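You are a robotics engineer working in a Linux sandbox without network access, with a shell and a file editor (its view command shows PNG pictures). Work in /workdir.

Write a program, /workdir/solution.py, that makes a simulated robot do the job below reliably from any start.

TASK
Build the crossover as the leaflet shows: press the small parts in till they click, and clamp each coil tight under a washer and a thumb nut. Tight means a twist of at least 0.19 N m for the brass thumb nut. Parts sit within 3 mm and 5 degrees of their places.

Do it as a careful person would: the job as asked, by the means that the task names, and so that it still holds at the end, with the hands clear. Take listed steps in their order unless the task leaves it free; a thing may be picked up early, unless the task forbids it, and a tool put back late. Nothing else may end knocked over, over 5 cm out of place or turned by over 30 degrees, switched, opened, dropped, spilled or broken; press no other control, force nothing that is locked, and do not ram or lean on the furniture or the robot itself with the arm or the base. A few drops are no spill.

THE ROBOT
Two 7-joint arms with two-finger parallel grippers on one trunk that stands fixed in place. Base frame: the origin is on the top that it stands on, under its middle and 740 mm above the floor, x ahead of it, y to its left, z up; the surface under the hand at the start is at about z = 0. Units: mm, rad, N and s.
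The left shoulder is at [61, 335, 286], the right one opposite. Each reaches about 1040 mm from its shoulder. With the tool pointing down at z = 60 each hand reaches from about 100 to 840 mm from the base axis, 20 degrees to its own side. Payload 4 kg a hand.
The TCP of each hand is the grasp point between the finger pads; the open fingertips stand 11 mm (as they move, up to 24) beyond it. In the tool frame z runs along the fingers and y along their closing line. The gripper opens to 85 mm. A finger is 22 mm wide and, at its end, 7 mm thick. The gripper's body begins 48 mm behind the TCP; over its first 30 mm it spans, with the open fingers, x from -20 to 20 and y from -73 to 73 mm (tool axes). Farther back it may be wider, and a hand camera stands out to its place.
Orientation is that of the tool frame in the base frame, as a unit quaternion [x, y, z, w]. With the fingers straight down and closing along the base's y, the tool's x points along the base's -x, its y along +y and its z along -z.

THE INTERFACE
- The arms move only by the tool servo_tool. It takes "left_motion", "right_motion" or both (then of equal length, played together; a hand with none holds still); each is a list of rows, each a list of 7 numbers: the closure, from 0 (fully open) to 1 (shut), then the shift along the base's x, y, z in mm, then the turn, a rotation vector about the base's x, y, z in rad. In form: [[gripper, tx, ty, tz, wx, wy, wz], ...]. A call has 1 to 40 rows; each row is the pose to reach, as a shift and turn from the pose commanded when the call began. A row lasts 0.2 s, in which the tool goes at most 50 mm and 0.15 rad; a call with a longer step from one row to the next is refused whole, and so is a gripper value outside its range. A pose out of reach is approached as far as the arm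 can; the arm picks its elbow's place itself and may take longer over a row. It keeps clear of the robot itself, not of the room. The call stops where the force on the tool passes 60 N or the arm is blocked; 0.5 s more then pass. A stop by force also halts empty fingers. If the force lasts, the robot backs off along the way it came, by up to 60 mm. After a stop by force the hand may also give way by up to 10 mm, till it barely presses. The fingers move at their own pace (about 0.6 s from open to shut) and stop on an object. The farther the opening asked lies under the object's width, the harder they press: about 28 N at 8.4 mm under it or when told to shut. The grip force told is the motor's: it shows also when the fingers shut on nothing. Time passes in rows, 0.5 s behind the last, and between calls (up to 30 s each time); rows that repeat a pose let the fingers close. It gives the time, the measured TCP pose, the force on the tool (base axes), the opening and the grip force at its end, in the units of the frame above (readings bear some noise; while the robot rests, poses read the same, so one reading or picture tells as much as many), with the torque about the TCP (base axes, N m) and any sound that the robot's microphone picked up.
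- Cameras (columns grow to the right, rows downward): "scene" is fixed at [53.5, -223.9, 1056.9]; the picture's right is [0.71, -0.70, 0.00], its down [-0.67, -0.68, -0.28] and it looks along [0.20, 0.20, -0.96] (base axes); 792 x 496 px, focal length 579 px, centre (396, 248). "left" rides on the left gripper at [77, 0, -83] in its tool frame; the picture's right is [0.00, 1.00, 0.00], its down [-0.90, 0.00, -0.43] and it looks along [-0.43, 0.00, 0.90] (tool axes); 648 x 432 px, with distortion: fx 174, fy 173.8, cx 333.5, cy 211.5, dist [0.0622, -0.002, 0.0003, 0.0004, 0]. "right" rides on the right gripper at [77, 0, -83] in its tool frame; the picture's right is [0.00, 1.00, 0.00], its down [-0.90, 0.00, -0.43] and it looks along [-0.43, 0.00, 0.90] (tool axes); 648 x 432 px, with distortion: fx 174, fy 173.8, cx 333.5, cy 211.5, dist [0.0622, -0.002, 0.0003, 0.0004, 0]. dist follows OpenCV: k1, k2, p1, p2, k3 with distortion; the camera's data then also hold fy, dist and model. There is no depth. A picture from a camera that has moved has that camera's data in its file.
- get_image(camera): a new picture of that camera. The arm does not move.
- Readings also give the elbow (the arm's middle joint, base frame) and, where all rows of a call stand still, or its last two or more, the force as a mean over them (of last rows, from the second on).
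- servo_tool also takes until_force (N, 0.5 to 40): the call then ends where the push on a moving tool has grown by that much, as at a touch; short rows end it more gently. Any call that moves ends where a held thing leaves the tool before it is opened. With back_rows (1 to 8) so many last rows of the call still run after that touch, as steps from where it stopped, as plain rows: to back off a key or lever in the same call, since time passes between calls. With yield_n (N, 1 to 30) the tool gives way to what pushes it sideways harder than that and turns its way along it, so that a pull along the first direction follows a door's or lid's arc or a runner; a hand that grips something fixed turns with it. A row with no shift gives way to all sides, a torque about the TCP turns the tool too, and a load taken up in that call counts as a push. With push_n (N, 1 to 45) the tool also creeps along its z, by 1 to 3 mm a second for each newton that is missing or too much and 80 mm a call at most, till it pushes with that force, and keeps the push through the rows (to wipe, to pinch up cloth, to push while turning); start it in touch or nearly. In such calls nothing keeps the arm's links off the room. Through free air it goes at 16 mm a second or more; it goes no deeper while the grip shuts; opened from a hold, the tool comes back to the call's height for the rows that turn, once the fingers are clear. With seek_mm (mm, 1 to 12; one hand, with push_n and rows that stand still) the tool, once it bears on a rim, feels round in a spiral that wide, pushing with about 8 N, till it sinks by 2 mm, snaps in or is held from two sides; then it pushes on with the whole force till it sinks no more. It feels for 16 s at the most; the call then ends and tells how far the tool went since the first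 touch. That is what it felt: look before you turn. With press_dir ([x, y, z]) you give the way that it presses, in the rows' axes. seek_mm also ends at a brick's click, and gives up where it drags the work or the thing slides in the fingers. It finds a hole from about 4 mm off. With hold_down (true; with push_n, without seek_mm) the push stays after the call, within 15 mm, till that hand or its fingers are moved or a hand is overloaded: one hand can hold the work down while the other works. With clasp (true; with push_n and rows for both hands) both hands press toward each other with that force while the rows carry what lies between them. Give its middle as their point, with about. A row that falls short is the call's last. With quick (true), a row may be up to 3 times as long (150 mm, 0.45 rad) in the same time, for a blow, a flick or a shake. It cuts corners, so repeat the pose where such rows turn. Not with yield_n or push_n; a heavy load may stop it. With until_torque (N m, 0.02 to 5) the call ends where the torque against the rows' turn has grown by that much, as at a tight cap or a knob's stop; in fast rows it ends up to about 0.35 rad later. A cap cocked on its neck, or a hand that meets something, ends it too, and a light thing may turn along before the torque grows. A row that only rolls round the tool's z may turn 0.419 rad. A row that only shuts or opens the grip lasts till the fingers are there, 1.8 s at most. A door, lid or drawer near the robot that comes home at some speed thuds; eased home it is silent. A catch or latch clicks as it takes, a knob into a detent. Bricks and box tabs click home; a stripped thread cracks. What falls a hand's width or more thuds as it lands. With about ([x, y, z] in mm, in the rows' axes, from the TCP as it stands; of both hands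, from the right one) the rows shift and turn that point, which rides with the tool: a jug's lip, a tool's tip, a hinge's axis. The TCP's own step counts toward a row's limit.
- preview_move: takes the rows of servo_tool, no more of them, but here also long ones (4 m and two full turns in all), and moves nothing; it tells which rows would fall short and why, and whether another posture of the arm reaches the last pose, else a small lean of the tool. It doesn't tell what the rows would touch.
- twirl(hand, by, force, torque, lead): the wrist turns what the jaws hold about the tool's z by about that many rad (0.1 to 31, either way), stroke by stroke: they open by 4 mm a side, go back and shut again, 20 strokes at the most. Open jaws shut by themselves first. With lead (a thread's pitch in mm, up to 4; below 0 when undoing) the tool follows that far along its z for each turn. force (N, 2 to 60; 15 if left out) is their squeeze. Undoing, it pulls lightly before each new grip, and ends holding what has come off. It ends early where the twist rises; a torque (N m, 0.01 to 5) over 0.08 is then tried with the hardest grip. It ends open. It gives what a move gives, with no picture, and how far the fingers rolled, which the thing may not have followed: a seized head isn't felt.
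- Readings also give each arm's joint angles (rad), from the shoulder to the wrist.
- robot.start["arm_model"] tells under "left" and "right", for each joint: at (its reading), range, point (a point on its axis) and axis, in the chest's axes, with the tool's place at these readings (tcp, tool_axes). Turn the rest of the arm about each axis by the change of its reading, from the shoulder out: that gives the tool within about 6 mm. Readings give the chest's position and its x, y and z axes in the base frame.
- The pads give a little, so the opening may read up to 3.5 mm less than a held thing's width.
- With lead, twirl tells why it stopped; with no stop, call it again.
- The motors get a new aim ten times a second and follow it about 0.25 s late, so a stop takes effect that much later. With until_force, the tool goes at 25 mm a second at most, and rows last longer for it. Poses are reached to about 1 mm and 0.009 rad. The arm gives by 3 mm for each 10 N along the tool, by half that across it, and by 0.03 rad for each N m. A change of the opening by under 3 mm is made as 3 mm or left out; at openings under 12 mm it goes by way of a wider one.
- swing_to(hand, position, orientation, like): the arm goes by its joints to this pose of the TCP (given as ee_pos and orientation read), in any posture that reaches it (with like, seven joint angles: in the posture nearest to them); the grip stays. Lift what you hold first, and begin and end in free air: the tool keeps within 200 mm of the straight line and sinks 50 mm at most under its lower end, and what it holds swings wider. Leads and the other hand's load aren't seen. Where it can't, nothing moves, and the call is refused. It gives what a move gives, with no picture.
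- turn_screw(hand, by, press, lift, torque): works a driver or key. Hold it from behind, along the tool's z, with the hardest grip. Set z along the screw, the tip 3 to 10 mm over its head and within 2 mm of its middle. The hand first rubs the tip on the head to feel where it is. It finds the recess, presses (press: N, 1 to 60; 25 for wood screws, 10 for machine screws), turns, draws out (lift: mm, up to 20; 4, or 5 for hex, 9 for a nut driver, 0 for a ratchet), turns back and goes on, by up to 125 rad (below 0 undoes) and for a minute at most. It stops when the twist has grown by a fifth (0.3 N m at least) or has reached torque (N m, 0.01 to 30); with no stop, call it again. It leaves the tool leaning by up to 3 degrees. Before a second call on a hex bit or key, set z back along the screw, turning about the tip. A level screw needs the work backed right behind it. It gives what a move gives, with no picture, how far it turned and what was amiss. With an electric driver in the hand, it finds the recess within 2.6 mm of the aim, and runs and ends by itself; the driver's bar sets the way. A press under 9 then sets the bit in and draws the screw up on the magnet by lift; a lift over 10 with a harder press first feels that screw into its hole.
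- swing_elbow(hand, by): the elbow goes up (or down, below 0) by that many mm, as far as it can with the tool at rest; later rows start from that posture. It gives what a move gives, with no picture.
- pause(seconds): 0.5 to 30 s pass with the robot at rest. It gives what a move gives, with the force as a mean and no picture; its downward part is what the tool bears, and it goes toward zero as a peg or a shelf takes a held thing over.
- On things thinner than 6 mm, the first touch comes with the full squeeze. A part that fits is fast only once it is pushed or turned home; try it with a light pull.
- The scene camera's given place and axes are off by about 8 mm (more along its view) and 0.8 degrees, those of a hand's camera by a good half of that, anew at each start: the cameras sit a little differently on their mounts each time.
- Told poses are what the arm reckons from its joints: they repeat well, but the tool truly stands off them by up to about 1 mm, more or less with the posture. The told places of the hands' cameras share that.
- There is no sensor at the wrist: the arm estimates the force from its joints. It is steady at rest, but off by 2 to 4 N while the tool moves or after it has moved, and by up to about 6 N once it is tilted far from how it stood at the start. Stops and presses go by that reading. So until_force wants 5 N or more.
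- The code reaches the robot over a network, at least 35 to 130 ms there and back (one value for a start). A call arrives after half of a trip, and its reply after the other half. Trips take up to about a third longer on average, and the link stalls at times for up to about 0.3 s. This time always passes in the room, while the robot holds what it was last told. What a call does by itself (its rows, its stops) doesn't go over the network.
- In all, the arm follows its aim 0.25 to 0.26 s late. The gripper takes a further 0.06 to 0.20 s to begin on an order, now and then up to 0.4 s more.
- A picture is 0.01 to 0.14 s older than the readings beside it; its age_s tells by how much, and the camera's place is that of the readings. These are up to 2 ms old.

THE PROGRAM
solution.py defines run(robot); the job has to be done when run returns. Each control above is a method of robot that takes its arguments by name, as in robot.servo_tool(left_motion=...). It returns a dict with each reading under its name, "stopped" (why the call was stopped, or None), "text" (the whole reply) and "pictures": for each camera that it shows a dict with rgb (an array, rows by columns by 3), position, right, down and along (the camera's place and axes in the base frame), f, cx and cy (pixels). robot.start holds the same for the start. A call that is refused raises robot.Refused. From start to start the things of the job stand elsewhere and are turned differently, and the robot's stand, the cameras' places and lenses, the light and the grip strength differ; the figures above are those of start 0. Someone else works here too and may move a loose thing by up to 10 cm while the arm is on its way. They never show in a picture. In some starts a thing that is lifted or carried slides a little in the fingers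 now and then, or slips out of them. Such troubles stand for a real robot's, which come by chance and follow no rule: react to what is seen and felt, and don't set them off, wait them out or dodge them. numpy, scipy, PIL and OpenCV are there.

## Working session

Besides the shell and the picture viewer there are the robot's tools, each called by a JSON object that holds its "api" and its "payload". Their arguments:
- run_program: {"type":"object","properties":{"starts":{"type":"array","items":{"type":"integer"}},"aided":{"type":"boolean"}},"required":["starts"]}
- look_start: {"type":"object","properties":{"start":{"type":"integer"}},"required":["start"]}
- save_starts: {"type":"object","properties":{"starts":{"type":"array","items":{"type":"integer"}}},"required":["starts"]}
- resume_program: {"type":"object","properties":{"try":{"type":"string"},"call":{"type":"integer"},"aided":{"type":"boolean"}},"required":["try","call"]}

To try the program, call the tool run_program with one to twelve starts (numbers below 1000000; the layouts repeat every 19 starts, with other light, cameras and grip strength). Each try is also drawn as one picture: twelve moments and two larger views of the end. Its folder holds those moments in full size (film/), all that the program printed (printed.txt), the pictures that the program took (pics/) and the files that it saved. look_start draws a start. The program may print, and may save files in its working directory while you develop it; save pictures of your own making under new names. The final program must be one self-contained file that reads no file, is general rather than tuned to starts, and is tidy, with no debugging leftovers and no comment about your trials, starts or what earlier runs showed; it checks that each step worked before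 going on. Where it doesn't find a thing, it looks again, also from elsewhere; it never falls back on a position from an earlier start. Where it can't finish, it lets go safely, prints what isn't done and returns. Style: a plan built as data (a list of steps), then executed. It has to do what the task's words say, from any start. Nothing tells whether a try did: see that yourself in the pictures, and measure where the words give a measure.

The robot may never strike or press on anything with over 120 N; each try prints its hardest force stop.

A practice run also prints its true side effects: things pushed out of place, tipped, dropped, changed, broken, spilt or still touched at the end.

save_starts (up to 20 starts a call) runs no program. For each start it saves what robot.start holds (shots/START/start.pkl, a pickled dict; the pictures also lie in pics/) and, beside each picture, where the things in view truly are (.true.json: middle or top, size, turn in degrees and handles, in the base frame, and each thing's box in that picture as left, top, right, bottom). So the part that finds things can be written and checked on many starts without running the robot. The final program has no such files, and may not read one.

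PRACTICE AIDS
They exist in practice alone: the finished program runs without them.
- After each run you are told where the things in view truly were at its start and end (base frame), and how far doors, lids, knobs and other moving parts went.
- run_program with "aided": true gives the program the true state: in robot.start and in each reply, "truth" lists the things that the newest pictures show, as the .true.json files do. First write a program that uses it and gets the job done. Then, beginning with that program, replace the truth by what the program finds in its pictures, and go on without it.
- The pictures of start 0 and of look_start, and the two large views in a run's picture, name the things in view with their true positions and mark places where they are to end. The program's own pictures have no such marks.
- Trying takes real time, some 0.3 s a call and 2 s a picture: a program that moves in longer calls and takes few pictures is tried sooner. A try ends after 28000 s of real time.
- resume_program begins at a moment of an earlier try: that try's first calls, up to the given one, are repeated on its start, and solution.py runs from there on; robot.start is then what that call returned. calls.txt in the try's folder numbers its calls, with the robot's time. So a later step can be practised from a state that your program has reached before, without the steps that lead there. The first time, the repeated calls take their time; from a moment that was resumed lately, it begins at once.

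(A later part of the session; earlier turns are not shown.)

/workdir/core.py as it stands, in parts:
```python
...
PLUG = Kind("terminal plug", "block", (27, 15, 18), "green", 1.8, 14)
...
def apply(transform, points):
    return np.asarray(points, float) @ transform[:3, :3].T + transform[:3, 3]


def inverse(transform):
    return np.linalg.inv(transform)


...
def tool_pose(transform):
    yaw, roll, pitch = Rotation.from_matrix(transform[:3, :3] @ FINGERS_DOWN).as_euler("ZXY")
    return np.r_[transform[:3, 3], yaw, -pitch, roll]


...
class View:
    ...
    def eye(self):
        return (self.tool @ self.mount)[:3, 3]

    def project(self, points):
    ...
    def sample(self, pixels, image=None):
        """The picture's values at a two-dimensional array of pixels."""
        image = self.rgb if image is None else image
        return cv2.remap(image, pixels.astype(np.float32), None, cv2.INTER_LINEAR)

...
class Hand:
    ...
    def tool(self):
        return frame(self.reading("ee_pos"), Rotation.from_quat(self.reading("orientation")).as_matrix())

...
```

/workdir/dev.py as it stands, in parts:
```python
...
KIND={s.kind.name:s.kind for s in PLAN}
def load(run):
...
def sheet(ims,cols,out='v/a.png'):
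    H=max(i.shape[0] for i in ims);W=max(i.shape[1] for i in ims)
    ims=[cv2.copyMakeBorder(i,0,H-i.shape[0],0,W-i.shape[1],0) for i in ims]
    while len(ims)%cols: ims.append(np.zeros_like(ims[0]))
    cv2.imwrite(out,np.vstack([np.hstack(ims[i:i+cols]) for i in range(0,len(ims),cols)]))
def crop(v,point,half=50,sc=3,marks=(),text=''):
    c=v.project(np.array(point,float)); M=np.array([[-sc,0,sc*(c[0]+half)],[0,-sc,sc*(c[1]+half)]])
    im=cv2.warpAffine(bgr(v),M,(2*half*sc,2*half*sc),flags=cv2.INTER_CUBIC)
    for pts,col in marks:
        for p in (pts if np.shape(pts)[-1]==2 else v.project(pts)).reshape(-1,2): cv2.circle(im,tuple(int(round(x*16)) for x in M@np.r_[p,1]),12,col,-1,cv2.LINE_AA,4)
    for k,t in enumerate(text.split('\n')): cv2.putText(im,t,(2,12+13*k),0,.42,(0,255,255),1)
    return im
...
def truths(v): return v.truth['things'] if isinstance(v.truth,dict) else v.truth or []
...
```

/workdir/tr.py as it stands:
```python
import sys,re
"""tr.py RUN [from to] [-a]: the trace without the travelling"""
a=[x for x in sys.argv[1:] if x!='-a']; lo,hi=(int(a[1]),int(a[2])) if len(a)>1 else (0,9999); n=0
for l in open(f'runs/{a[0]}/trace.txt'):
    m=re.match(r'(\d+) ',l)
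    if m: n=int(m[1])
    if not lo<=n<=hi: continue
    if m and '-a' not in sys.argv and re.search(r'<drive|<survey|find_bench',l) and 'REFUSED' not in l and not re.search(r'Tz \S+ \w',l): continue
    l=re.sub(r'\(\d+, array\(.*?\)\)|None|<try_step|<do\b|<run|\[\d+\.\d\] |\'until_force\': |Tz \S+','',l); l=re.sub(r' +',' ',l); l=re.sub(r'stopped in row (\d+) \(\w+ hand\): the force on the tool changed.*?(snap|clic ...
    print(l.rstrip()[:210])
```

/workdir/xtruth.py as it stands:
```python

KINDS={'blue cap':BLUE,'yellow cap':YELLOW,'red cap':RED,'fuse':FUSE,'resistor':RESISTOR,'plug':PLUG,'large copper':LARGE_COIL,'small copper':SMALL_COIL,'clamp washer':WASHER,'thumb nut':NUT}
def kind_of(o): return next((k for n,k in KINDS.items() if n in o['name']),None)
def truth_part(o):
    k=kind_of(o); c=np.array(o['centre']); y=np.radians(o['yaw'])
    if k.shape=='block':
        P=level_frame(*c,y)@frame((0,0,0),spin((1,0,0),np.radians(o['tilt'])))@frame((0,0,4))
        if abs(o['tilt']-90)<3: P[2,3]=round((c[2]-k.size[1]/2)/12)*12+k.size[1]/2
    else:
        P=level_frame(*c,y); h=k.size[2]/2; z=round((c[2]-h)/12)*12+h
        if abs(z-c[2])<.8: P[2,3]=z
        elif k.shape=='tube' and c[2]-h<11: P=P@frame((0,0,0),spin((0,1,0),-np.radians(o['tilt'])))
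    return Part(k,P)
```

```bash
cd /workdir; ls runs | tail -20; grep -n '^-- ' runs/024_start21/trace.txt; python3 tr.py 024_start21 430 480
```

```text
023_start14
023_start16
023_start17
023_start18
023_start4
023_start6
023_start7
023_start9
024_start19
024_start20
024_start21
024_start22
024_start23
024_start24
024_start25
024_start26
024_start27
024_start28
024_start29
024_start30
38:-- 0 blue capacitor t=134 view 24 call 60
64:-- 1 yellow capacitor t=169 view 28 call 82
92:-- 2 red capacitor t=213 view 32 call 106
135:-- 3 resistor t=282 view 38 call 144
170:-- 4 resistor t=363 view 42 call 175
218:-- 5 fuse t=470 view 48 call 218
258:-- 6 terminal plug t=538 view 55 call 254
291:-- 7 terminal plug t=607 view 59 call 283
347:-- 8 large coil t=734 view 65 call 334
369:-- 9 small coil t=763 view 69 call 352
397:-- 10 washer t=800 view 73 call 376
423:-- 11 washer t=842 view 77 call 398
462:-- 12 thumb nut t=895 view 83 call 432
430 893.7 r set_opening<let_go<slide_on -> [433.3 37.8 55.5 -2.36 -0. 0. ] j7 0.0 w 36.0 F [2.1, 0.7, 1.3]
431 895.0 r go<rise -> [433.2 37.5 91.4 -2.36 -0. 0. ] j7 0.0 w 36.0 F [0.2, 1.1, -0.1]
 BOARD [-0.6 0.1 -0.1] [1. 0. 0.]
 SEATED washer True true[ 0.2 0.1 -0.3] tilt 0
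-- 12 thumb nut t=895 view 83 call 432
 pick left at [319. 371. 8.] yaw/tilt [-2.36 0. ] w 26 rank 5.0 rest
 UPDATE 1 1.5s []
440 912.0 l go<pick -> [318.5 370.4 55.3 -2.36 -0. 0. ] j7 -0.6 w 39.9 F [-2.5, 0.1, 0.2]
441 914.3 l feel_to<pick {10} -> [319. 370. 27.9 -2.36 -0. 0. ] j7 -0.6 w 39.9 F [-1.9, 0.8, -0.5]
442 915.7 l set_opening<grips<pick -> [319. 370.1 27.7 -2.36 -0. 0. ] j7 -0.6 w 26.1 F [-1.5, 1.2, -0.8]
 GRIPPED thumb nut [0. 0. 0.] [0. 0. 0.] true[-0. 0.1 -0.5] tilt 0
444 917.4 l go<rise<pick -> [318.5 370.2 64.4 -2.36 -0. 0. ] j7 -0.6 w 26.1 F [-2.5, 0.1, -0.7]
 BOARD [-0.4 0.7 -0.3] [ 1. -1. -0.]
 CARRIED thumb nut [0. 0. 0.] [0. 0. 0.] true[ 0.4 0.6 -0.5] tilt 0
449 923.1 l go<over_seat<screw_on -> [427.3 200.9 85.3 -3.14 -0.01 -0. ] j7 -0.3 w 25.5 F [-2.9, 0.5, -0.5]
450 925.1 l feel_to<lower<feel_in {10} -> [427.7 200.5 79.6 -3.14 -0.01 -0. ] j7 -0.3 w 25.2 F [-2.5, 1.0, 0.4] TOUCH
451 926.2 l set_opening<let_go<screw_on -> [427.7 200.5 79.5 3.14 -0.01 -0. ] j7 -0.3 w 34.5 F [-2.2, 1.0, 0.5]
452 927.2 l go<screw_on -> [427.7 200.4 79.5 3.13 -0. 0. ] j7 -0.3 w 34.5 F [-2.6, 1.1, -0.6]
453 991.2 l screw_on -> [427.6 200.6 74.8 -1.06 -0.02 0. ] j7 2.9 w 38.1 F [-2.3, 1.0, -0.4] {'fingers rolled': 16.755, 'strokes': 6}
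454 1062.7 l screw_on -> [427.8 200.4 72. -1.07 -0. 0.02] j7 2.9 w 38.1 F [-2.5, 0.9, -1.4] {'fingers rolled': 15.708, 'strokes': 6}
TROUBLE the thumb nut doesn't come tight
455 1064.3 l go<rise<recover -> [427.6 200.1 75.1 -1.07 -0. 0.02] j7 2.9 w 33.9 F [-2.9, 0.0, -1.3]
459 1084.8 l set_opening<look_over<search_near<search -> [460.4 140.4 139.5 -1.07 -0.1 -0. ] j7 -2.6 w 85.2 F [-1.3, 0.3, -1.2]
 UPDATE 2 8.0s ['?thumb nut']
 UPDATE 5 7.3s [] {'thumb nut': 1}
```

```bash
cd /workdir; for r in 024_start26 024_start29; do echo $r; grep -n -E 'twirl|is_tight|^-- 1[23]' runs/$r/trace.txt | cut -c1-420 | sed 's/<screw_on<try_step<do//'; done
```

```text
024_start26
501:-- 12 thumb nut t=968 view 88 call 466
527:490 1178.2 [2.6] l set_opening<grips<is_tight<screw_on (1, array([1., 0., 0., 0., 0., 0., 0.]))  -> [427.9  100.5   72.1   -0.03   0.    -0.01] j7 1.9 w 25.4 F [1.5, -0.5, 0.4] Tz 0.01   
528:491 1179.4 [4.2] l is_tight (2, array([ 1.  ,  0.  ,  0.  ,  0.  ,  0.  , -0.  , -0.06]))  -> [427.9  100.4   71.9   -0.08   0.    -0.01] j7 2.0 w 25.7 F [1.2, -1.6, 1.1] Tz 0.34   
529:492 1181.3 [5.8] l is_tight (2, array([ 1.  ,  0.  ,  0.  ,  0.  , -0.  , -0.  , -0.06]))  -> [427.9  100.5   71.8   -0.14   0.    -0.01] j7 2.0 w 25.7 F [1.5, -0.8, -2.8] Tz 0.13   
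530:493 1182.4 [3.7] l is_tight (2, array([ 1.  ,  0.  ,  0.  ,  0.  , -0.  , -0.  , -0.06]))  -> [427.8  100.6   71.9   -0.2    0.01  -0.02] j7 2.1 w 26.1 F [0.1, -0.4, -4.4] Tz 0.15   
531:494 1183.6 [3.3] l is_tight (2, array([ 1.  ,  0.  ,  0.  ,  0.  , -0.  ,  0.  , -0.06]))  -> [427.9  100.5   71.9   -0.26   0.    -0.01] j7 2.1 w 26.1 F [0.2, -1.9, -5.0] Tz -0.03   
532:495 1184.8 [3.4] l is_tight (2, array([ 1.  ,  0.  ,  0.  ,  0.  , -0.  , -0.  , -0.06]))  -> [427.7  100.6   72.    -0.32   0.    -0.01] j7 2.2 w 26.1 F [-0.6, -0.8, -4.9] Tz 0.04   
533:496 1185.9 [3.4] l is_tight (2, array([ 1.  ,  0.  ,  0.  ,  0.  ,  0.  ,  0.  , -0.06]))  -> [427.9  100.6   72.    -0.39   0.    -0.01] j7 2.2 w 25.7 F [-0.3, 0.3, -1.1] Tz -0.03   
534:497 1187.1 [3.4] l is_tight (2, array([ 1.  ,  0.  ,  0.  ,  0.  , -0.  , -0.  , -0.06]))  -> [427.7  100.7   72.    -0.44   0.    -0.01] j7 2.3 w 25.7 F [1.2, -0.7, -3.8] Tz 0.05   
535:498 1188.2 [3.2] l is_tight (2, array([ 1.  ,  0.  ,  0.  ,  0.  ,  0.  , -0.  , -0.06]))  -> [427.5  100.9   72.    -0.51   0.01  -0.01] j7 2.3 w 25.4 F [1.3, -0.9, -2.2] Tz -0.01   
536:499 1189.4 [3.4] l is_tight (2, array([ 1.  ,  0.  ,  0.  ,  0.  , -0.  ,  0.  , -0.06]))  -> [427.8  100.8   72.1   -0.56   0.01  -0.01] j7 2.4 w 25.4 F [0.0, -0.8, -1.4] Tz 0.04   
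537:500 1191.3 [2.8] l set_opening<is_tight<screw_on<try_step (1, array([0.58, 0.  , 0.  , 0.  , 0.  , 0.  , 0.  ]))  -> [428.   100.6   72.5   -0.56   0.    -0.01] j7 2.4 w 35.9 F [0.6, -1.4, -0.6] Tz -0.07   
541:-- 13 thumb nut t=1193 view 92 call 502
565:524 1422.0 [2.7] l set_opening<grips<is_tight<screw_on (1, array([1., 0., 0., 0., 0., 0., 0.]))  -> [433.6  -62.3   66.1    0.86   0.02  -0.  ] j7 1.1 w 25.4 F [2.1, 0.4, -2.2] Tz 0.05   
566:525 1423.1 [4.1] l is_tight (2, array([ 1.  ,  0.  ,  0.  ,  0.  ,  0.  ,  0.  , -0.06]))  -> [433.7  -62.2   66.     0.81   0.02  -0.  ] j7 1.2 w 25.4 F [1.5, -0.7, -1.6] Tz 0.16   
567:526 1424.3 [3.9] l is_tight (2, array([ 1.  ,  0.  ,  0.  ,  0.  , -0.  ,  0.  , -0.06]))  -> [433.6  -62.4   65.9    0.75   0.02  -0.  ] j7 1.2 w 25.7 F [0.7, 1.7, -0.7] Tz 0.27   
568:527 1425.4 [3.8] l is_tight (2, array([ 1.  ,  0.  ,  0.  ,  0.  , -0.  , -0.  , -0.06]))  -> [433.8  -62.1   65.8    0.69   0.02  -0.  ] j7 1.3 w 25.7 F [1.1, 0.7, -0.5] Tz 0.3   
569:528 1426.6 [3.7] l is_tight (2, array([ 1.  ,  0.  ,  0.  ,  0.  ,  0.  ,  0.  , -0.06]))  -> [433.4  -62.5   65.8    0.63   0.02  -0.  ] j7 1.3 w 26.1 F [0.0, -2.0, -0.4] Tz 0.1   
570:529 1427.7 [3.3] l is_tight (2, array([ 1.  ,  0.  ,  0.  ,  0.  ,  0.  , -0.  , -0.06]))  -> [433.7  -62.2   65.8    0.57   0.02  -0.  ] j7 1.4 w 26.1 F [1.8, 0.0, -0.3] Tz 0.05   
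571:530 1428.8 [3.3] l is_tight (2, array([ 1.  ,  0.  ,  0.  ,  0.  , -0.  ,  0.  , -0.06]))  -> [433.2  -62.5   65.8    0.51   0.02  -0.  ] j7 1.4 w 25.7 F [-0.3, 0.0, -0.3] Tz 0.04   
572:531 1430.0 [3.3] l is_tight (2, array([ 1.  ,  0.  ,  0.  ,  0.  ,  0.  , -0.  , -0.06]))  -> [433.9  -62.1   65.8    0.45   0.02  -0.  ] j7 1.5 w 25.7 F [0.0, -1.0, -1.3] Tz 0.05   
573:532 1431.1 [3.7] l is_tight (2, array([ 1.  ,  0.  ,  0.  ,  0.  ,  0.  ,  0.  , -0.06]))  -> [433.8  -62.2   65.8    0.39   0.02  -0.  ] j7 1.5 w 25.4 F [-0.4, 0.0, 0.2] Tz 0.05   
574:533 1432.3 [4.1] l is_tight (2, array([ 1.  ,  0.  ,  0.  ,  0.  ,  0.  , -0.  , -0.06]))  -> [434.5  -61.8   65.5    0.33   0.02  -0.  ] j7 1.6 w 25.4 F [1.8, 0.9, -0.4] Tz 0.12   
575:534 1433.4 [2.8] l set_opening<is_tight<screw_on<try_step (1, array([0.58, 0.  , 0.  , 0.  , 0.  , 0.  , 0.  ]))  -> [433.6  -62.4   65.5    0.32   0.02  -0.  ] j7 1.6 w 35.9 F [0.4, 1.2, -0.8] Tz -0.04   
024_start29
475:-- 12 thumb nut t=874 view 81 call 443
502:468 1086.4 [3.0] l set_opening<grips<is_tight<screw_on (1, array([1., 0., 0., 0., 0., 0., 0.]))  -> [378.4   49.8   72.9    0.24  -0.    -0.01] j7 1.5 w 25.2 F [-0.9, -2.2, -1.5] Tz 0.01   
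503:469 1087.5 [3.4] l is_tight (2, array([ 1.  ,  0.  ,  0.  ,  0.  ,  0.  , -0.  , -0.06]))  -> [378.7   49.8   72.8    0.19  -0.    -0.01] j7 1.6 w 25.2 F [-0.6, -2.0, -1.0] Tz 0.45   
504:470 1088.6 [3.6] l is_tight (2, array([ 1.  ,  0.  ,  0.  ,  0.  , -0.  ,  0.  , -0.06]))  -> [378.8   49.8   72.8    0.14   0.    -0.  ] j7 1.6 w 25.2 F [-0.5, -1.3, -0.6] Tz 0.42   
505:471 1089.8 [4.0] l is_tight (2, array([ 1.  ,  0.  ,  0.  ,  0.  ,  0.  ,  0.  , -0.06]))  -> [379.    49.9   72.7    0.08  -0.    -0.01] j7 1.7 w 25.6 F [-0.7, 0.2, -1.1] Tz 0.38   
506:472 1090.9 [3.4] l is_tight (2, array([ 1.  ,  0.  ,  0.  ,  0.  , -0.  ,  0.  , -0.06]))  -> [378.8   49.9   72.5    0.01   0.    -0.01] j7 1.7 w 25.6 F [-0.8, 0.1, -1.0] Tz 0.44   
507:473 1092.1 [3.5] l is_tight (2, array([ 1.  ,  0.  ,  0.  ,  0.  ,  0.  ,  0.  , -0.06]))  -> [378.8   49.8   72.5   -0.05   0.    -0.01] j7 1.8 w 26.0 F [-0.6, -0.9, -3.0] Tz 0.25   
508:474 1094.0 [5.7] l is_tight (2, array([ 1.  ,  0.  ,  0.  ,  0.  ,  0.  , -0.  , -0.06]))  -> [378.9   50.1   72.5   -0.11   0.    -0.01] j7 1.8 w 26.0 F [0.4, 1.5, -3.4] Tz 0.09   
509:475 1095.1 [3.8] l is_tight (2, array([ 1.  ,  0.  ,  0.  ,  0.  ,  0.  ,  0.  , -0.06]))  -> [378.2   50.    72.5   -0.17  -0.    -0.01] j7 1.9 w 25.6 F [-2.1, 1.1, -3.2] Tz 0.34   
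510:476 1096.3 [4.1] l is_tight (2, array([ 1.  ,  0.  ,  0.  ,  0.  , -0.  , -0.  , -0.06]))  -> [378.3   49.9   72.5   -0.23  -0.    -0.  ] j7 1.9 w 25.6 F [-2.7, -0.6, -3.1] Tz 0.14   
511:477 1097.4 [3.6] l is_tight (2, array([ 1.  ,  0.  ,  0.  ,  0.  , -0.  , -0.  , -0.06]))  -> [378.7   49.8   72.5   -0.3    0.    -0.01] j7 2.0 w 25.2 F [-0.5, -1.4, -2.9] Tz 0.18   
512:478 1099.3 [3.0] l set_opening<is_tight<screw_on<try_step (1, array([0.58, 0.  , 0.  , 0.  , 0.  , 0.  , 0.  ]))  -> [378.5   49.6   72.5   -0.3    0.    -0.01] j7 2.0 w 35.9 F [-1.6, -0.6, -2.2] Tz 0.1   
516:-- 13 thumb nut t=1101 view 85 call 480
540:502 1320.0 [3.0] l set_opening<grips<is_tight<screw_on (1, array([1., 0., 0., 0., 0., 0., 0.]))  -> [ 384.7  -112.6    66.5    -0.13   -0.     -0.01] j7 1.9 w 25.2 F [-0.6, -2.0, -1.5] Tz 0.1   
541:503 1321.1 [4.3] l is_tight (2, array([ 1.  ,  0.  ,  0.  ,  0.  , -0.  , -0.  , -0.06]))  -> [ 384.8  -112.6    66.5    -0.18   -0.     -0.01] j7 1.9 w 25.2 F [-0.2, -1.3, -2.3] Tz 0.34   
542:504 1322.2 [5.6] l is_tight (2, array([ 1.  ,  0.  ,  0.  ,  0.  ,  0.  ,  0.  , -0.06]))  -> [ 385.   -112.7    66.4    -0.24   -0.     -0.  ] j7 2.0 w 25.2 F [-0.3, -0.4, -1.6] Tz 0.34   
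543:505 1323.4 [5.1] l is_tight (2, array([ 1.  ,  0.  ,  0.  ,  0.  ,  0.  ,  0.  , -0.06]))  -> [ 384.9 -112.7   66.4   -0.3   -0.    -0. ] j7 2.0 w 25.6 F [-0.3, -0.7, -2.5] Tz 0.4   
544:506 1324.5 [4.4] l is_tight (2, array([ 1.  ,  0.  ,  0.  ,  0.  , -0.  , -0.  , -0.06]))  -> [ 385.2  -112.7    66.2    -0.36   -0.     -0.01] j7 2.1 w 25.6 F [0.0, 1.3, -1.6] Tz 0.43   
545:507 1325.6 [3.8] l is_tight (2, array([ 1.  ,  0.  ,  0.  ,  0.  ,  0.  , -0.  , -0.06]))  -> [ 385.1  -112.7    66.2    -0.43   -0.     -0.  ] j7 2.1 w 26.0 F [-0.7, -0.3, -1.7] Tz 0.32   
546:508 1326.8 [3.4] l is_tight (2, array([ 1.  ,  0.  ,  0.  ,  0.  , -0.  ,  0.  , -0.06]))  -> [ 385.1  -112.7    66.2    -0.48   -0.     -0.  ] j7 2.2 w 26.0 F [-0.2, 0.0, -0.5] Tz 0.3   
547:509 1328.6 [5.3] l is_tight (2, array([ 1.  ,  0.  ,  0.  ,  0.  ,  0.  , -0.  , -0.06]))  -> [ 385.2  -112.7    66.2    -0.55   -0.     -0.  ] j7 2.2 w 25.6 F [-0.3, -0.1, -1.1] Tz 0.14   
548:510 1329.8 [3.2] l is_tight (2, array([ 1.  ,  0.  ,  0.  ,  0.  ,  0.  ,  0.  , -0.06]))  -> [ 384.9  -112.7    66.3    -0.61   -0.     -0.  ] j7 2.3 w 25.6 F [-1.8, 0.1, -2.2] Tz 0.22   
549:511 1330.9 [3.8] l is_tight (2, array([ 1.  ,  0.  ,  0.  ,  0.  , -0.  ,  0.  , -0.06]))  -> [ 385.   -112.6    66.3    -0.67   -0.     -0.01] j7 2.3 w 25.2 F [-0.8, -1.7, -2.2] Tz 0.25   
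550:512 1333.0 [3.4] l set_opening<is_tight<screw_on<try_step (1, array([0.58, 0.  , 0.  , 0.  , 0.  , 0.  , 0.  ]))  -> [ 385.1  -112.8    66.5    -0.67   -0.     -0.  ] j7 2.3 w 35.9 F [-0.6, -1.1, -1.9] Tz 0.06   
```

```bash
cd /workdir; grep -h -E "strokes" runs/024_start2[169]/trace.txt | cut -c1-330; grep -h -B4 -m2 strokes runs/024_start29/trace.txt | cut -c1-250; sed -n 1,40p runs/024_start21/printed.txt | cut -c1-200; ls runs/024_start21
```

```text
453 991.2 [167.9] l screw_on<try_step<do<run None  -> [427.6  200.6   74.8   -1.06  -0.02   0.  ] j7 2.9 w 38.1 F [-2.3, 1.0, -0.4] Tz -0.11   {'fingers rolled': 16.755, 'strokes': 6}
454 1062.7 [168.7] l screw_on<try_step<do<run None  -> [427.8  200.4   72.    -1.07  -0.     0.02] j7 2.9 w 38.1 F [-2.5, 0.9, -1.4] Tz -0.08   {'fingers rolled': 15.708, 'strokes': 6}
487 1064.8 [141.6] l screw_on<try_step<do<run None  -> [428.1   99.9   76.7   -1.1    0.01   0.  ] j7 2.8 w 38.6 F [-0.5, -1.4, -2.5] Tz -0.1   {'fingers rolled': 16.406, 'strokes': 6}
488 1136.9 [148.7] l screw_on<try_step<do<run None  -> [428.5  100.5   74.7   -1.1    0.01  -0.01] j7 2.9 w 38.6 F [-0.1, -0.9, -1.1] Tz -0.03   {'fingers rolled': 15.708, 'strokes': 6}
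489 1176.9 [81.3] l screw_on<try_step<do<run None  -> [427.9  100.5   72.    -0.03   0.    -0.01] j7 1.9 w 39.4 F [1.6, -0.3, 0.4] Tz -0.01 the twist at the wrist rose to the torque asked for  {'fingers rolled': 5.62, 'strokes': 4}
521 1299.5 [134.1] l screw_on<try_step<do<run None  -> [433.6  -62.    70.7   -1.14  -0.01   0.01] j7 2.9 w 38.2 F [1.2, -1.5, -0.5] Tz -0.1   {'fingers rolled': 16.057, 'strokes': 6}
522 1371.8 [158.3] l screw_on<try_step<do<run None  -> [433.9  -62.2   68.4   -1.14   0.     0.01] j7 2.8 w 38.2 F [0.0, 0.8, -1.2] Tz 0.08   {'fingers rolled': 15.708, 'strokes': 6}
523 1420.8 [118.7] l screw_on<try_step<do<run None  -> [433.6  -62.3   66.1    0.86   0.02  -0.  ] j7 1.1 w 37.8 F [1.9, 0.3, -2.6] Tz 0.01 the twist at the wrist rose to the torque asked for  {'fingers rolled': 5.62, 'strokes': 5}
465 973.2 [169.3] l screw_on<try_step<do<run None  -> [379.3   49.4   76.2   -1.27   0.     0.01] j7 2.8 w 38.0 F [1.2, 0.1, -3.2] Tz 0.35   {'fingers rolled': 16.581, 'strokes': 6}
466 1045.7 [177.6] l screw_on<try_step<do<run None  -> [379.1   49.3   73.5   -1.27   0.01   0.  ] j7 2.8 w 38.0 F [-0.1, -0.3, -1.5] Tz 0.24   {'fingers rolled': 15.708, 'strokes': 6}
467 1085.0 [88.9] l screw_on<try_step<do<run None  -> [378.5   49.7   72.9    0.24  -0.    -0.01] j7 1.5 w 38.0 F [-1.2, -1.4, -1.5] Tz 0.11 the twist at the wrist rose to the torque asked for  {'fingers rolled': 5.603, 'strokes': 4}
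499 1206.7 [144.7] l screw_on<try_step<do<run None  -> [ 384.5  -112.     71.8    -1.13    0.      0.  ] j7 2.7 w 38.4 F [0.1, -0.1, -1.6] Tz 0.27   {'fingers rolled': 16.057, 'strokes': 6}
500 1278.7 [173.0] l screw_on<try_step<do<run None  -> [ 385.   -113.     68.8    -1.13    0.01   -0.01] j7 2.7 w 38.0 F [-0.4, -2.5, -4.0] Tz 0.09   {'fingers rolled': 15.708, 'strokes': 6}
501 1318.8 [108.5] l screw_on<try_step<do<run None  -> [ 384.7  -112.6    66.5    -0.13   -0.     -0.01] j7 1.9 w 38.0 F [-0.6, -2.1, -1.9] Tz 0.14 the twist at the wrist rose to the torque asked for  {'fingers rolled': 5.794, 'strokes': 4}
461 905.2 [1.7] l go<over_seat<screw_on<try_step (1, array([ 1.  ,  0.43, -0.05, -3.31,  0.  , -0.  , -0.  ]))  -> [379.4   48.9   85.3    2.75  -0.     0.  ] j7 -0.3 w 25.2 F [-0.3, 0.3, -2.5] Tz 0.28   
462 907.2 [7.7] l feel_to<lower<feel_in (5, array([  1.,   0.,   0., -12.,   0.,   0.,   0.])) {'until_force': 10} -> [379.1   49.2   79.3    2.75  -0.    -0.  ] j7 -0.3 w 25.2 F [-0.5, 0.2, -2.6] Tz 0.42 stopped in row 5 (left hand): the force on th
463 908.4 [2.9] l set_opening<let_go<screw_on<try_step (1, array([0.6, 0. , 0. , 0. , 0. , 0. , 0. ]))  -> [379.1   49.2   79.2    2.75  -0.    -0.  ] j7 -0.3 w 34.0 F [0.0, 0.3, -3.1] Tz 0.41   
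464 909.4 [0.9] l go<screw_on<try_step<do (1, array([ 0.6 , -0.21,  0.11, -0.1 ,  0.  ,  0.  ,  0.  ]))  -> [379.1   49.2   79.2    2.75  -0.    -0.  ] j7 -0.3 w 34.0 F [-0.1, 0.3, -3.1] Tz 0.41   
465 973.2 [169.3] l screw_on<try_step<do<run None  -> [379.3   49.4   76.2   -1.27   0.     0.01] j7 2.8 w 38.0 F [1.2, 0.1, -3.2] Tz 0.35   {'fingers rolled': 16.581, 'strokes': 6}
466 1045.7 [177.6] l screw_on<try_step<do<run None  -> [379.1   49.3   73.5   -1.27   0.01   0.  ] j7 2.8 w 38.0 F [-0.1, -0.3, -1.5] Tz 0.24   {'fingers rolled': 15.708, 'strokes': 6}
left stud: the thumb nut doesn't come tight
left stud: the thumb nut doesn't find its way in
left stud: the thumb nut doesn't find its way in
left stud: the thumb nut doesn't find its way in
left stud: the thumb nut doesn't find its way in
left stud: the thumb nut doesn't find its way in
left stud: the thumb nut doesn't find its way in
left stud: the thumb nut doesn't find its way in
left stud: the thumb nut doesn't find its way in
left stud: the thumb nut doesn't find its way in
left stud: the thumb nut doesn't find its way in
left stud: the thumb nut doesn't find its way in
Stopped: the thumb nut could not be fitted
Not done: thumb nut at left stud
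Not done: thumb nut at right stud
real 5245 s; sim 3652.2
calls.txt
film
film.png
log.pkl
pics
printed.txt
solution.py
trace.txt
```

```bash
cd /workdir; cat t23.py; cat t24.py; cat dev.py
```

```text
from dev import *
def events(pre):
    """(run, hover view, grip view, seat view) triples"""
    for r in sorted(glob.glob(f'runs/{pre}_*/log.pkl')):
        r=r.split('/')[1]; L,vs=load(r)
        for i,v in enumerate(vs):
            if v.caller=='over_seat': yield r,vs[i-2],vs[i-1],v
def true_board(v):
    o=[o for o in truths(v) if o['name']=='crossover board']
    return o and level_frame(*o[0]['centre'][:2],0,np.radians(o[0]['yaw']))
def true_centre(v,k,near):
    o=min([o for o in truths(v) if kind_of(o)==k],key=lambda o:np.linalg.norm(o['centre']-near)); return np.array(o['centre'])
if __name__=='__main__':
    E=[]
    for r,h,g,s in events(sys.argv[1]):
        for v in (h,g,s): v.rgb=v.rgb.astype(np.uint8)
        E.append((r,h,g,s))
    print(len(E),[o for o in truths(E[0][3]) if 'board' in o['name'] or 'blue' in o['name']])
    pickle.dump(E,open(f'v/ev{sys.argv[1]}.pkl','wb'))
from t23 import *
E=pickle.load(open('v/ev024.pkl','rb')); R={}
for r,h,g,s in E:
    for v in (h,g,s): v.rgb=v.rgb.astype(np.float32)
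    k=KIND[s.part]; st=PLAN[s.step]; tb=true_board(s)
    o=[o for o in truths(s) if o['name']=='crossover board']
    if not o or o[0]['tilt']>0 or o[0]['centre'][2]>27.5: continue
    b=board_in_view(s,s.board); seat=apply(b,st.seat); tseat=apply(tb,st.seat)
    part=[p for n,p,f in g.parts if n==k.name]; part=min(part,key=lambda p:np.linalg.norm(p[:3,3]-g.tool[:3,3]))
    hov=centred(inverse(g.tool)@part,s.held); hov[:3,:3]=s.held[:3,:3]
    grip=measure_gripped(g,k,hov); at=measure_held(s,k,grip,(1,.5),moves_of(k,grip[:3,:3],(0,1.5,0),(0,0,0)))[1]
    yaw=tool_pose(s.tool)[3]; Q=spin(UP,yaw)  # x: toward the camera's opposite side
    row=[]
    for H in (hov,grip,at):
        c=apply(s.tool@H,[0,0,-4 if k.pitch else 0]); e=((true_centre(s,k,c)-tseat)-(c-seat))@Q; row+=[*e]
    c=apply(s.tool@grip,[0,0,-4 if k.pitch else 0]); row+=[*((true_centre(s,k,c)-tseat)-(c-apply(s.board,st.seat)))@Q][:2]
    R.setdefault(k.name,[]).append(row)
    if len(sys.argv)>1: print(r[4:],s.hand[0],k.name[:8].ljust(8),np.array(row).round(1))
    for v in (h,g,s): v.rgb=v.rgb.astype(np.uint8); v.__dict__.pop('colours',0)
np.set_printoptions(precision=1)
print('hover | grip | at seat | grip without board refit')
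for k,v in R.items(): v=np.array(v); print(f'{k:17}{len(v):3} mean',v.mean(0),'\n'+' '*20,'std ',v.std(0))
np.set_printoptions(precision=2); v=np.vstack(list(R.values())); print(np.sqrt((v**2).mean(0)))
import pickle,cv2,numpy as np,json,glob,sys,os
import core
from core import *
np.set_printoptions(suppress=True,linewidth=180,precision=2)
exec(open('/workdir/xtruth.py').read())
KIND={s.kind.name:s.kind for s in PLAN}
def load(run):
    L=pickle.load(open(f'/workdir/runs/{run}/log.pkl','rb'))
    files=[f for f in sorted(glob.glob(f'/workdir/runs/{run}/pics/*.png'),key=lambda f:int(os.path.basename(f).split('_')[0])) if not os.path.basename(f).startswith('000')]
    files=files[len(files)-len(L['views']):]
    vs=[]
    for d,f in zip(L['views'],files):
        assert d['hand'] in f,(d['hand'],f)
        v=View.__new__(View); v.__dict__.update(d); v.file=f; v.rgb=cv2.imread(f)[...,::-1].astype(np.float32); v.mount=L['cal'][d['hand']][0]; v.board=L['cal'][d['hand']][1]; vs.append(v)
    for h in ('left','right'):
        b=bench_colour([v for v in vs if v.hand==h and v.caller=='calibrate_hand'] or [v for v in vs if v.hand==h],L['cal'][h][1])
        for v in vs:
            if v.hand==h: v.bench=b
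    return L,vs
def bgr(v): return np.ascontiguousarray(v.rgb[...,::-1].clip(0,255).astype(np.uint8))
def sheet(ims,cols,out='v/a.png'):
    H=max(i.shape[0] for i in ims);W=max(i.shape[1] for i in ims)
    ims=[cv2.copyMakeBorder(i,0,H-i.shape[0],0,W-i.shape[1],0) for i in ims]
    while len(ims)%cols: ims.append(np.zeros_like(ims[0]))
    cv2.imwrite(out,np.vstack([np.hstack(ims[i:i+cols]) for i in range(0,len(ims),cols)]))
def crop(v,point,half=50,sc=3,marks=(),text=''):
    c=v.project(np.array(point,float)); M=np.array([[-sc,0,sc*(c[0]+half)],[0,-sc,sc*(c[1]+half)]])
    im=cv2.warpAffine(bgr(v),M,(2*half*sc,2*half*sc),flags=cv2.INTER_CUBIC)
    for pts,col in marks:
        for p in (pts if np.shape(pts)[-1]==2 else v.project(pts)).reshape(-1,2): cv2.circle(im,tuple(int(round(x*16)) for x in M@np.r_[p,1]),12,col,-1,cv2.LINE_AA,4)
    for k,t in enumerate(text.split('\n')): cv2.putText(im,t,(2,12+13*k),0,.42,(0,255,255),1)
    return im
def ray(v,px):
    K=np.array([[v.focal[0],0,v.centre[0]],[0,v.focal[1],v.centre[1]],[0,0,1]])
    u=cv2.undistortPointsIter(np.array([[px]],float),K,v.dist,None,None,(3,50,1e-9))[0,0]
    d=(v.tool@v.mount)[:3,:3]@np.r_[u,1]; return d/np.linalg.norm(d)
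def tri(vs,pxs):
    A=np.zeros((3,3));b=np.zeros(3)
    for v,p in zip(vs,pxs):
        d=ray(v,p);M=np.eye(3)-np.outer(d,d);A+=M;b+=M@v.eye
    x=np.linalg.solve(A,b); return x,[np.round(v.project(x)-p,1).tolist() for v,p in zip(vs,pxs)]
RUNS=sorted([os.path.basename(p) for p in glob.glob('/workdir/runs/02[23]_start*') if p[-11:]!='022_start12'],key=lambda r:int(r.split('start')[1]))
def truths(v): return v.truth['things'] if isinstance(v.truth,dict) else v.truth or []
def true_parts(vs):
    out=[]
    for v in vs:
        for o in truths(v):
            if kind_of(o):
                p=truth_part(o)
                if all(np.linalg.norm(q.middle-p.middle)>6 for q in out): out.append(p)
    return out
def world_of(L):
    w=World(L['cal']['left'][1]); w.leaflet,w.leaflet_half=L['leaflet'],LEAFLET_HALF+3; return w
COLS=[(120,120,120),(0,0,255),(0,170,0),(255,0,0),(0,160,255),(200,0,200),(160,160,0),(0,0,0)]
def scatter(sets,xr,yr,label='',size=600):
    im=np.full((size,size,3),255,np.uint8); f=lambda x,y:(int((x-xr[0])/(xr[1]-xr[0])*size),int((yr[1]-y)/(yr[1]-yr[0])*size))
    st=lambda r:0.1 if r[1]-r[0]<1.6 else 0.5
    for x in np.arange(np.ceil(xr[0]/st(xr))*st(xr),xr[1],st(xr)): cv2.line(im,f(x,yr[0]),f(x,yr[1]),(225,)*3); cv2.putText(im,f'{x:.1f}',(f(x,0)[0]-10,size-4),0,.4,0)
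    for y in np.arange(np.ceil(yr[0]/st(yr))*st(yr),yr[1],st(yr)): cv2.line(im,f(xr[0],y),f(xr[1],y),(225,)*3); cv2.putText(im,f'{y:.1f}',(2,f(0,y)[1]+4),0,.4,0)
    for i,(k,x,y) in enumerate(sets):
        for a,b in zip(x,y): cv2.circle(im,f(a,b),1,COLS[i],-1)
    for i,(k,x,y) in enumerate(sets): cv2.putText(im,k,(size-130,16+14*i),0,.45,COLS[i])
    cv2.putText(im,label,(40,14),0,.5,0); return im
```

```bash
cd /workdir; cat > t26.py <<'EOF'
from t23 import *
E=pickle.load(open('v/ev024.pkl','rb'))
print(len(E)); print([o for o in truths(E[0][3]) if 'board' in o['name'] or 'blue' in o['name']])
D=[]
for r,h,g,s in E:
    k=KIND[s.part]
    def tc(v):
        c=apply(v.tool@s.held,[0,0,-4 if k.pitch else 0]); o=min([o for o in truths(v) if kind_of(o)==k],key=lambda o:np.linalg.norm(o['centre']-c)); return apply(inverse(v.tool),o['centre']),o
    (a,oa),(b,ob)=tc(g),tc(s); d=b-a; D.append(d)
    tl=tool_pose(s.tool)[4]
    if np.abs(d).max()>1.5 or (k.shape!='tube' and min(ob['tilt'],180-ob['tilt'])>2): print(r,s.call,s.hand,k.name,d.round(1),'tilts',round(tool_pose(g.tool)[4],2),round(tl,2),oa['tilt'],ob['tilt'],'w',g.opening,s.opening)
D=np.array(D); print(D.mean(0),D.std(0))
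EOF
python3 t26.py
```

```text
104
[{'name': 'blue capacitor', 'centre': [360.0, 21.0, 42.0], 'size': [30.0, 16.0, 16.0], 'yaw': -90.0, 'tilt': 1, 'foot_top_z': [34.0, 51.0]}, {'name': 'crossover board', 'centre': [390.0, 20.0, 27.0], 'size': [250.0, 170.0, 53.0], 'yaw': -90.0, 'tilt': 0, 'foot_top_z': [0.0, 53.0]}]
024_start19 218 left resistor [-1.5 -0.4 -0.3] tilts -0.92 0.65 90 0 w 48.1 48.1
024_start21 211 left resistor [-0.1 -0.1  2.8] tilts -0.92 0.65 90 1 w 48.0 48.0
024_start21 1204 left thumb nut [-0.7  0.6 -1.7] tilts -0.0 -0.0 1 0 w 25.2 24.9
024_start22 179 left resistor [-1.6  0.6  0.5] tilts -0.92 0.65 90 0 w 48.1 48.1
024_start29 295 left terminal plug [ 0.7 -1.6  0.2] tilts -0.92 0.65 90 0 w 26.9 26.9
024_start29 494 left thumb nut [-1.6  0.2  0.4] tilts 0.0 0.0 0 0 w 25.2 25.2
024_start30 159 right resistor [-2.3 -0.2  2.2] tilts -0.92 0.65 90 0 w 48.1 48.1
[-0.28  0.19 -0.06] [0.58 0.58 0.63]
```

```bash
cd /workdir; for r in 19 20 22 23 24 25 27 28 30; do echo "== $r"; uniq -c runs/024_start$r/printed.txt | cut -c1-150 | head -12; done; cat t10.py
```

```text
== 19
      1 R2: the resistor doesn't click in
      1 R2: there is no way to bring the resistor to R2
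      2 IN: the terminal plug doesn't find its way in
      1 IN: the terminal plug doesn't click in
      1 IN: the terminal plug slipped out of the fingers
      6 IN: the fingers met something on the way down to the terminal plug
      1 Stopped: the terminal plug could not be fitted
      1 Not done: terminal plug at IN
      1 Not done: terminal plug at OUT
      1 Not done: large coil at left stud
      1 Not done: small coil at right stud
      1 Not done: washer at left stud
== 20
     11 15 uF: the red capacitor doesn't lie down in its clip
      1 Stopped: the red capacitor could not be fitted
      1 Not done: red capacitor at 15 uF
      1 Not done: resistor at R1
      1 Not done: resistor at R2
      1 Not done: fuse at 2 A
      1 Not done: terminal plug at IN
      1 Not done: terminal plug at OUT
      1 Not done: large coil at left stud
      1 Not done: small coil at right stud
      1 Not done: washer at left stud
      1 Not done: washer at right stud
== 22
     12 OUT: there is no safe way to take the terminal plug
      1 Stopped: the terminal plug could not be fitted
      1 Not done: terminal plug at OUT
      1 Not done: large coil at left stud
      1 Not done: small coil at right stud
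      1 Not done: washer at left stud
      1 Not done: washer at right stud
      1 Not done: thumb nut at left stud
      1 Not done: thumb nut at right stud
      1 real 1005 s; sim 654.8
== 23
== 24
      1 IN: the terminal plug slipped out of the fingers
      1 OUT: the terminal plug doesn't click in
      1 OUT: the terminal plug slipped out of the fingers
      1 OUT: no terminal plug is to be seen
      7 OUT: there is no safe way to take the terminal plug
      1 Stopped: the terminal plug could not be fitted
      1 Not done: terminal plug at OUT
      1 Not done: large coil at left stud
      1 Not done: small coil at right stud
      1 Not done: washer at left stud
      1 Not done: washer at right stud
      1 Not done: thumb nut at left stud
== 25
== 27
== 28
      1 15 uF: the red capacitor doesn't lie down in its clip
      1 R2: the resistor doesn't click in
      1 IN: the terminal plug doesn't find its way in
      1 IN: the terminal plug doesn't click in
      1 IN: there is no way to bring the terminal plug to IN
      7 IN: there is no room to lay the terminal plug down
      1 Stopped: the terminal plug could not be fitted
      1 there is no room to lay the terminal plug down
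      1 Not done: terminal plug at IN
      1 Not done: terminal plug at OUT
      1 Not done: large coil at left stud
      1 Not done: small coil at right stud
== 30
      1 R1: the resistor doesn't find its way in
     11 R1: there is no room to lay the resistor down
      1 Stopped: the resistor could not be fitted
      1 there is no room to lay the resistor down
      1 Not done: resistor at R1
      1 Not done: resistor at R2
      1 Not done: fuse at 2 A
      1 Not done: terminal plug at IN
      1 Not done: terminal plug at OUT
      1 Not done: large coil at left stud
      1 Not done: small coil at right stud
      1 Not done: washer at left stud
from fake import *
import re
def cover(n):
    rob=Fake(n); bp=bpose(n); B=level_frame(bp[0],bp[1],0,bp[2]); TH=things(n); seen=[]
    def look(h):
        p=dict(rob.start['pictures'][h.name]); C=h.tool@CAMERA_MOUNT
        p.update(right=C[:3,0],down=C[:3,1],along=C[:3,2]); return View(p,h.tool[:3,3],h.opening,CAMERA_MOUNT)
    core.Hand.look=look; core.find_board=lambda v:B; core.calibrate=lambda v,b:(CAMERA_MOUNT,B)
    lf=[o for o in TH if o['name']=='leaflet' and abs(apply(inverse(B),o['centre'])[0])<200]
    core.find_leaflet=lambda w,v: level_frame(*lf[0]['centre'][:2],0,np.radians(lf[0]['yaw'])) if lf else B@frame((0,240,0))
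    core.update_parts=lambda w,v: seen.extend(v); core.find_board=lambda v:(print([tool_pose(x.tool).round(1).tolist() for x in v]),B)[1]
    b=Builder(rob); b.prepare(); parts=[truth_part(o) for o in TH if kind_of(o)]
    S=b.world.solids(); out=[]
    for p in parts:
        c=0; best=99
        for v in seen:
            px=v.project(apply(p.place,body_points(p.kind)))
            if not v.sample(px[None],v.open_mask()).all(): continue
            line=np.linspace(p.middle+UP*10,v.eye,40)
            if Obstacles(S).clearance(with_radius(line,0))<3: continue
            d=v.eye-p.middle; a=np.degrees(np.arccos(d[2]/np.linalg.norm(d))); best=min(best,a); c+=a<50
        if c<2 or best>35: out.append((p.kind.name[:7],apply(inverse(B),p.middle)[:2].round().tolist(),int(c),round(best)))
    print(n,len(seen),len(parts),f'{rob.t:.0f}s',out,flush=True)
for n in sys.argv[1:]: cover(int(n))
```

```bash
cd /workdir; grep -E '^-- |UPDATE|pick (left|right)|TROUBLE' runs/024_start22/trace.txt | uniq -c | cut -c1-200 | tail -32
```

```text
      1     UPDATE 1 1.5s [] 
      1 -- 1 yellow capacitor t=202 view 27 call 84
      1    pick left at [217.  78.  10.] yaw/tilt [-2.44  0.  ] w 20 rank 5.0 rest None
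      1     UPDATE 1 2.1s [] 
      1 -- 2 red capacitor t=241 view 31 call 110
      1    pick left at [431. -85.  13.] yaw/tilt [-1.52 -0.3 ] w 46 rank 4.7 rest [171.  30.]
      1     UPDATE 1 3.5s [] 
      1    pick left at [171.  30.  13.] yaw/tilt [-3.14  0.  ] w 26 rank 4.8 rest None
      1     UPDATE 1 1.8s [] 
      1 -- 3 resistor t=304 view 37 call 149
      1    pick left at [162. -40.   6.] yaw/tilt [1.18 0.  ] w 48 rank 5.0 rest [170. -50.]
      1     UPDATE 1 1.7s [] 
      1    pick left at [170. -50.   6.] yaw/tilt [-0.52 -0.92] w 48 rank 3.8 rest None
      1     UPDATE 1 0.7s [] 
      1 -- 4 resistor t=374 view 43 call 186
      1    pick right at [ 390. -311.    6.] yaw/tilt [-3.31  0.  ] w 13 rank 4.9 rest [170. -90.]
      1     UPDATE 1 1.5s [] 
      1    pick left at [170. -90.   6.] yaw/tilt [-0.52 -0.92] w 48 rank 3.9 rest None
      1     UPDATE 1 0.9s ['terminal plug new[ 127. -241.   14.]'] 
      1 -- 5 fuse t=457 view 49 call 232
      1    pick right at [458. 180.   6.] yaw/tilt [-4.12  0.  ] w 12 rank 0.2 rest [412. 269.]
      1     UPDATE 1 1.7s [] 
      1    pick left at [412. 269.   6.] yaw/tilt [-3.14  0.  ] w 12 rank 4.9 rest None
      1     UPDATE 1 2.0s [] 
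      1 -- 6 terminal plug t=529 view 55 call 277
      1    pick right at [ 569. -180.    8.] yaw/tilt [-2.64 -1.04] w 27 rank 2.3 rest [211.  30.]
      1     UPDATE 1 1.6s [] 
      1    pick left at [211.  30.   8.] yaw/tilt [-1.57 -0.92] w 27 rank 4.0 rest None
      1     UPDATE 1 2.0s [] 
      1 -- 7 terminal plug t=634 view 61 call 324
     12 TROUBLE there is no safe way to take the terminal plug
      1 TROUBLE the terminal plug could not be fitted
```

```bash
cd /workdir; cat > t27.py <<'EOF'
from dev import *
L,vs=load('024_start22')
last=None
for v in vs:
    ps=[(p[:3,3].round(0).tolist(),round(p[2,2],1),f) for n,p,f in (v.parts or []) if n=='terminal plug']
    ts=[(o['centre'],o['yaw'],o['tilt']) for o in truths(v) if kind_of(o)==PLUG]
    if (ps,)!=last: print(v.index,v.call,v.caller,v.hand,ps,ts)
    last=(ps,)
ims=[]
for v in vs:
    if v.eye[2]>0 and v.sample(v.project(np.array([[[127,-241,8.]]])),v.open_mask).all() and np.linalg.norm(v.eye-(127,-241,8))<420: ims.append(crop(v,(127,-241,8),40,3,text=f'{v.index} {v.caller}'))
sheet(ims[:12],4)
EOF
python3 t27.py
```

```text
1 4 find_bench right [] [([128.0, -250.0, 8.0], -109.0, 90), ([566.0, -181.0, 8.0], 120.0, 90)]
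24 66 pick right [([569.0, -180.0, 8.0], np.float64(0.0), None), ([124.0, -249.0, 8.0], np.float64(0.0), None)] [([128.0, -250.0, 8.0], -109.0, 90)]
25 70 pick right [([124.0, -249.0, 8.0], np.float64(0.0), None), ([569.0, -180.0, 8.0], np.float64(0.0), None)] [([128.0, -250.0, 8.0], -109.0, 90)]
47 217 pick left [([127.0, -241.0, 14.0], np.float64(0.0), None), ([569.0, -180.0, 8.0], np.float64(0.0), None)] [([128.0, -250.0, 8.0], -109.0, 90)]
57 291 pick right [([569.0, -179.0, 8.0], np.float64(0.0), None), ([127.0, -241.0, 14.0], np.float64(0.0), None)] [([566.0, -181.0, 8.0], 119.0, 90)]
58 309 pick left [([211.0, 30.0, 8.0], np.float64(0.0), None), ([127.0, -241.0, 14.0], np.float64(0.0), None)] [([210.0, 35.0, 8.0], 1.0, 90)]
59 313 pick left [([211.0, 31.0, 8.0], np.float64(0.0), None), ([127.0, -241.0, 14.0], np.float64(0.0), None)] [([210.0, 35.0, 8.0], 1.0, 90)]
61 324 try_step left [([277.0, 150.0, 30.0], np.float64(1.0), 'IN'), ([127.0, -241.0, 14.0], np.float64(0.0), None)] [([128.0, -250.0, 8.0], -109.0, 90), ([276.0, 150.0, 26.0], -90.0, 1)]
```

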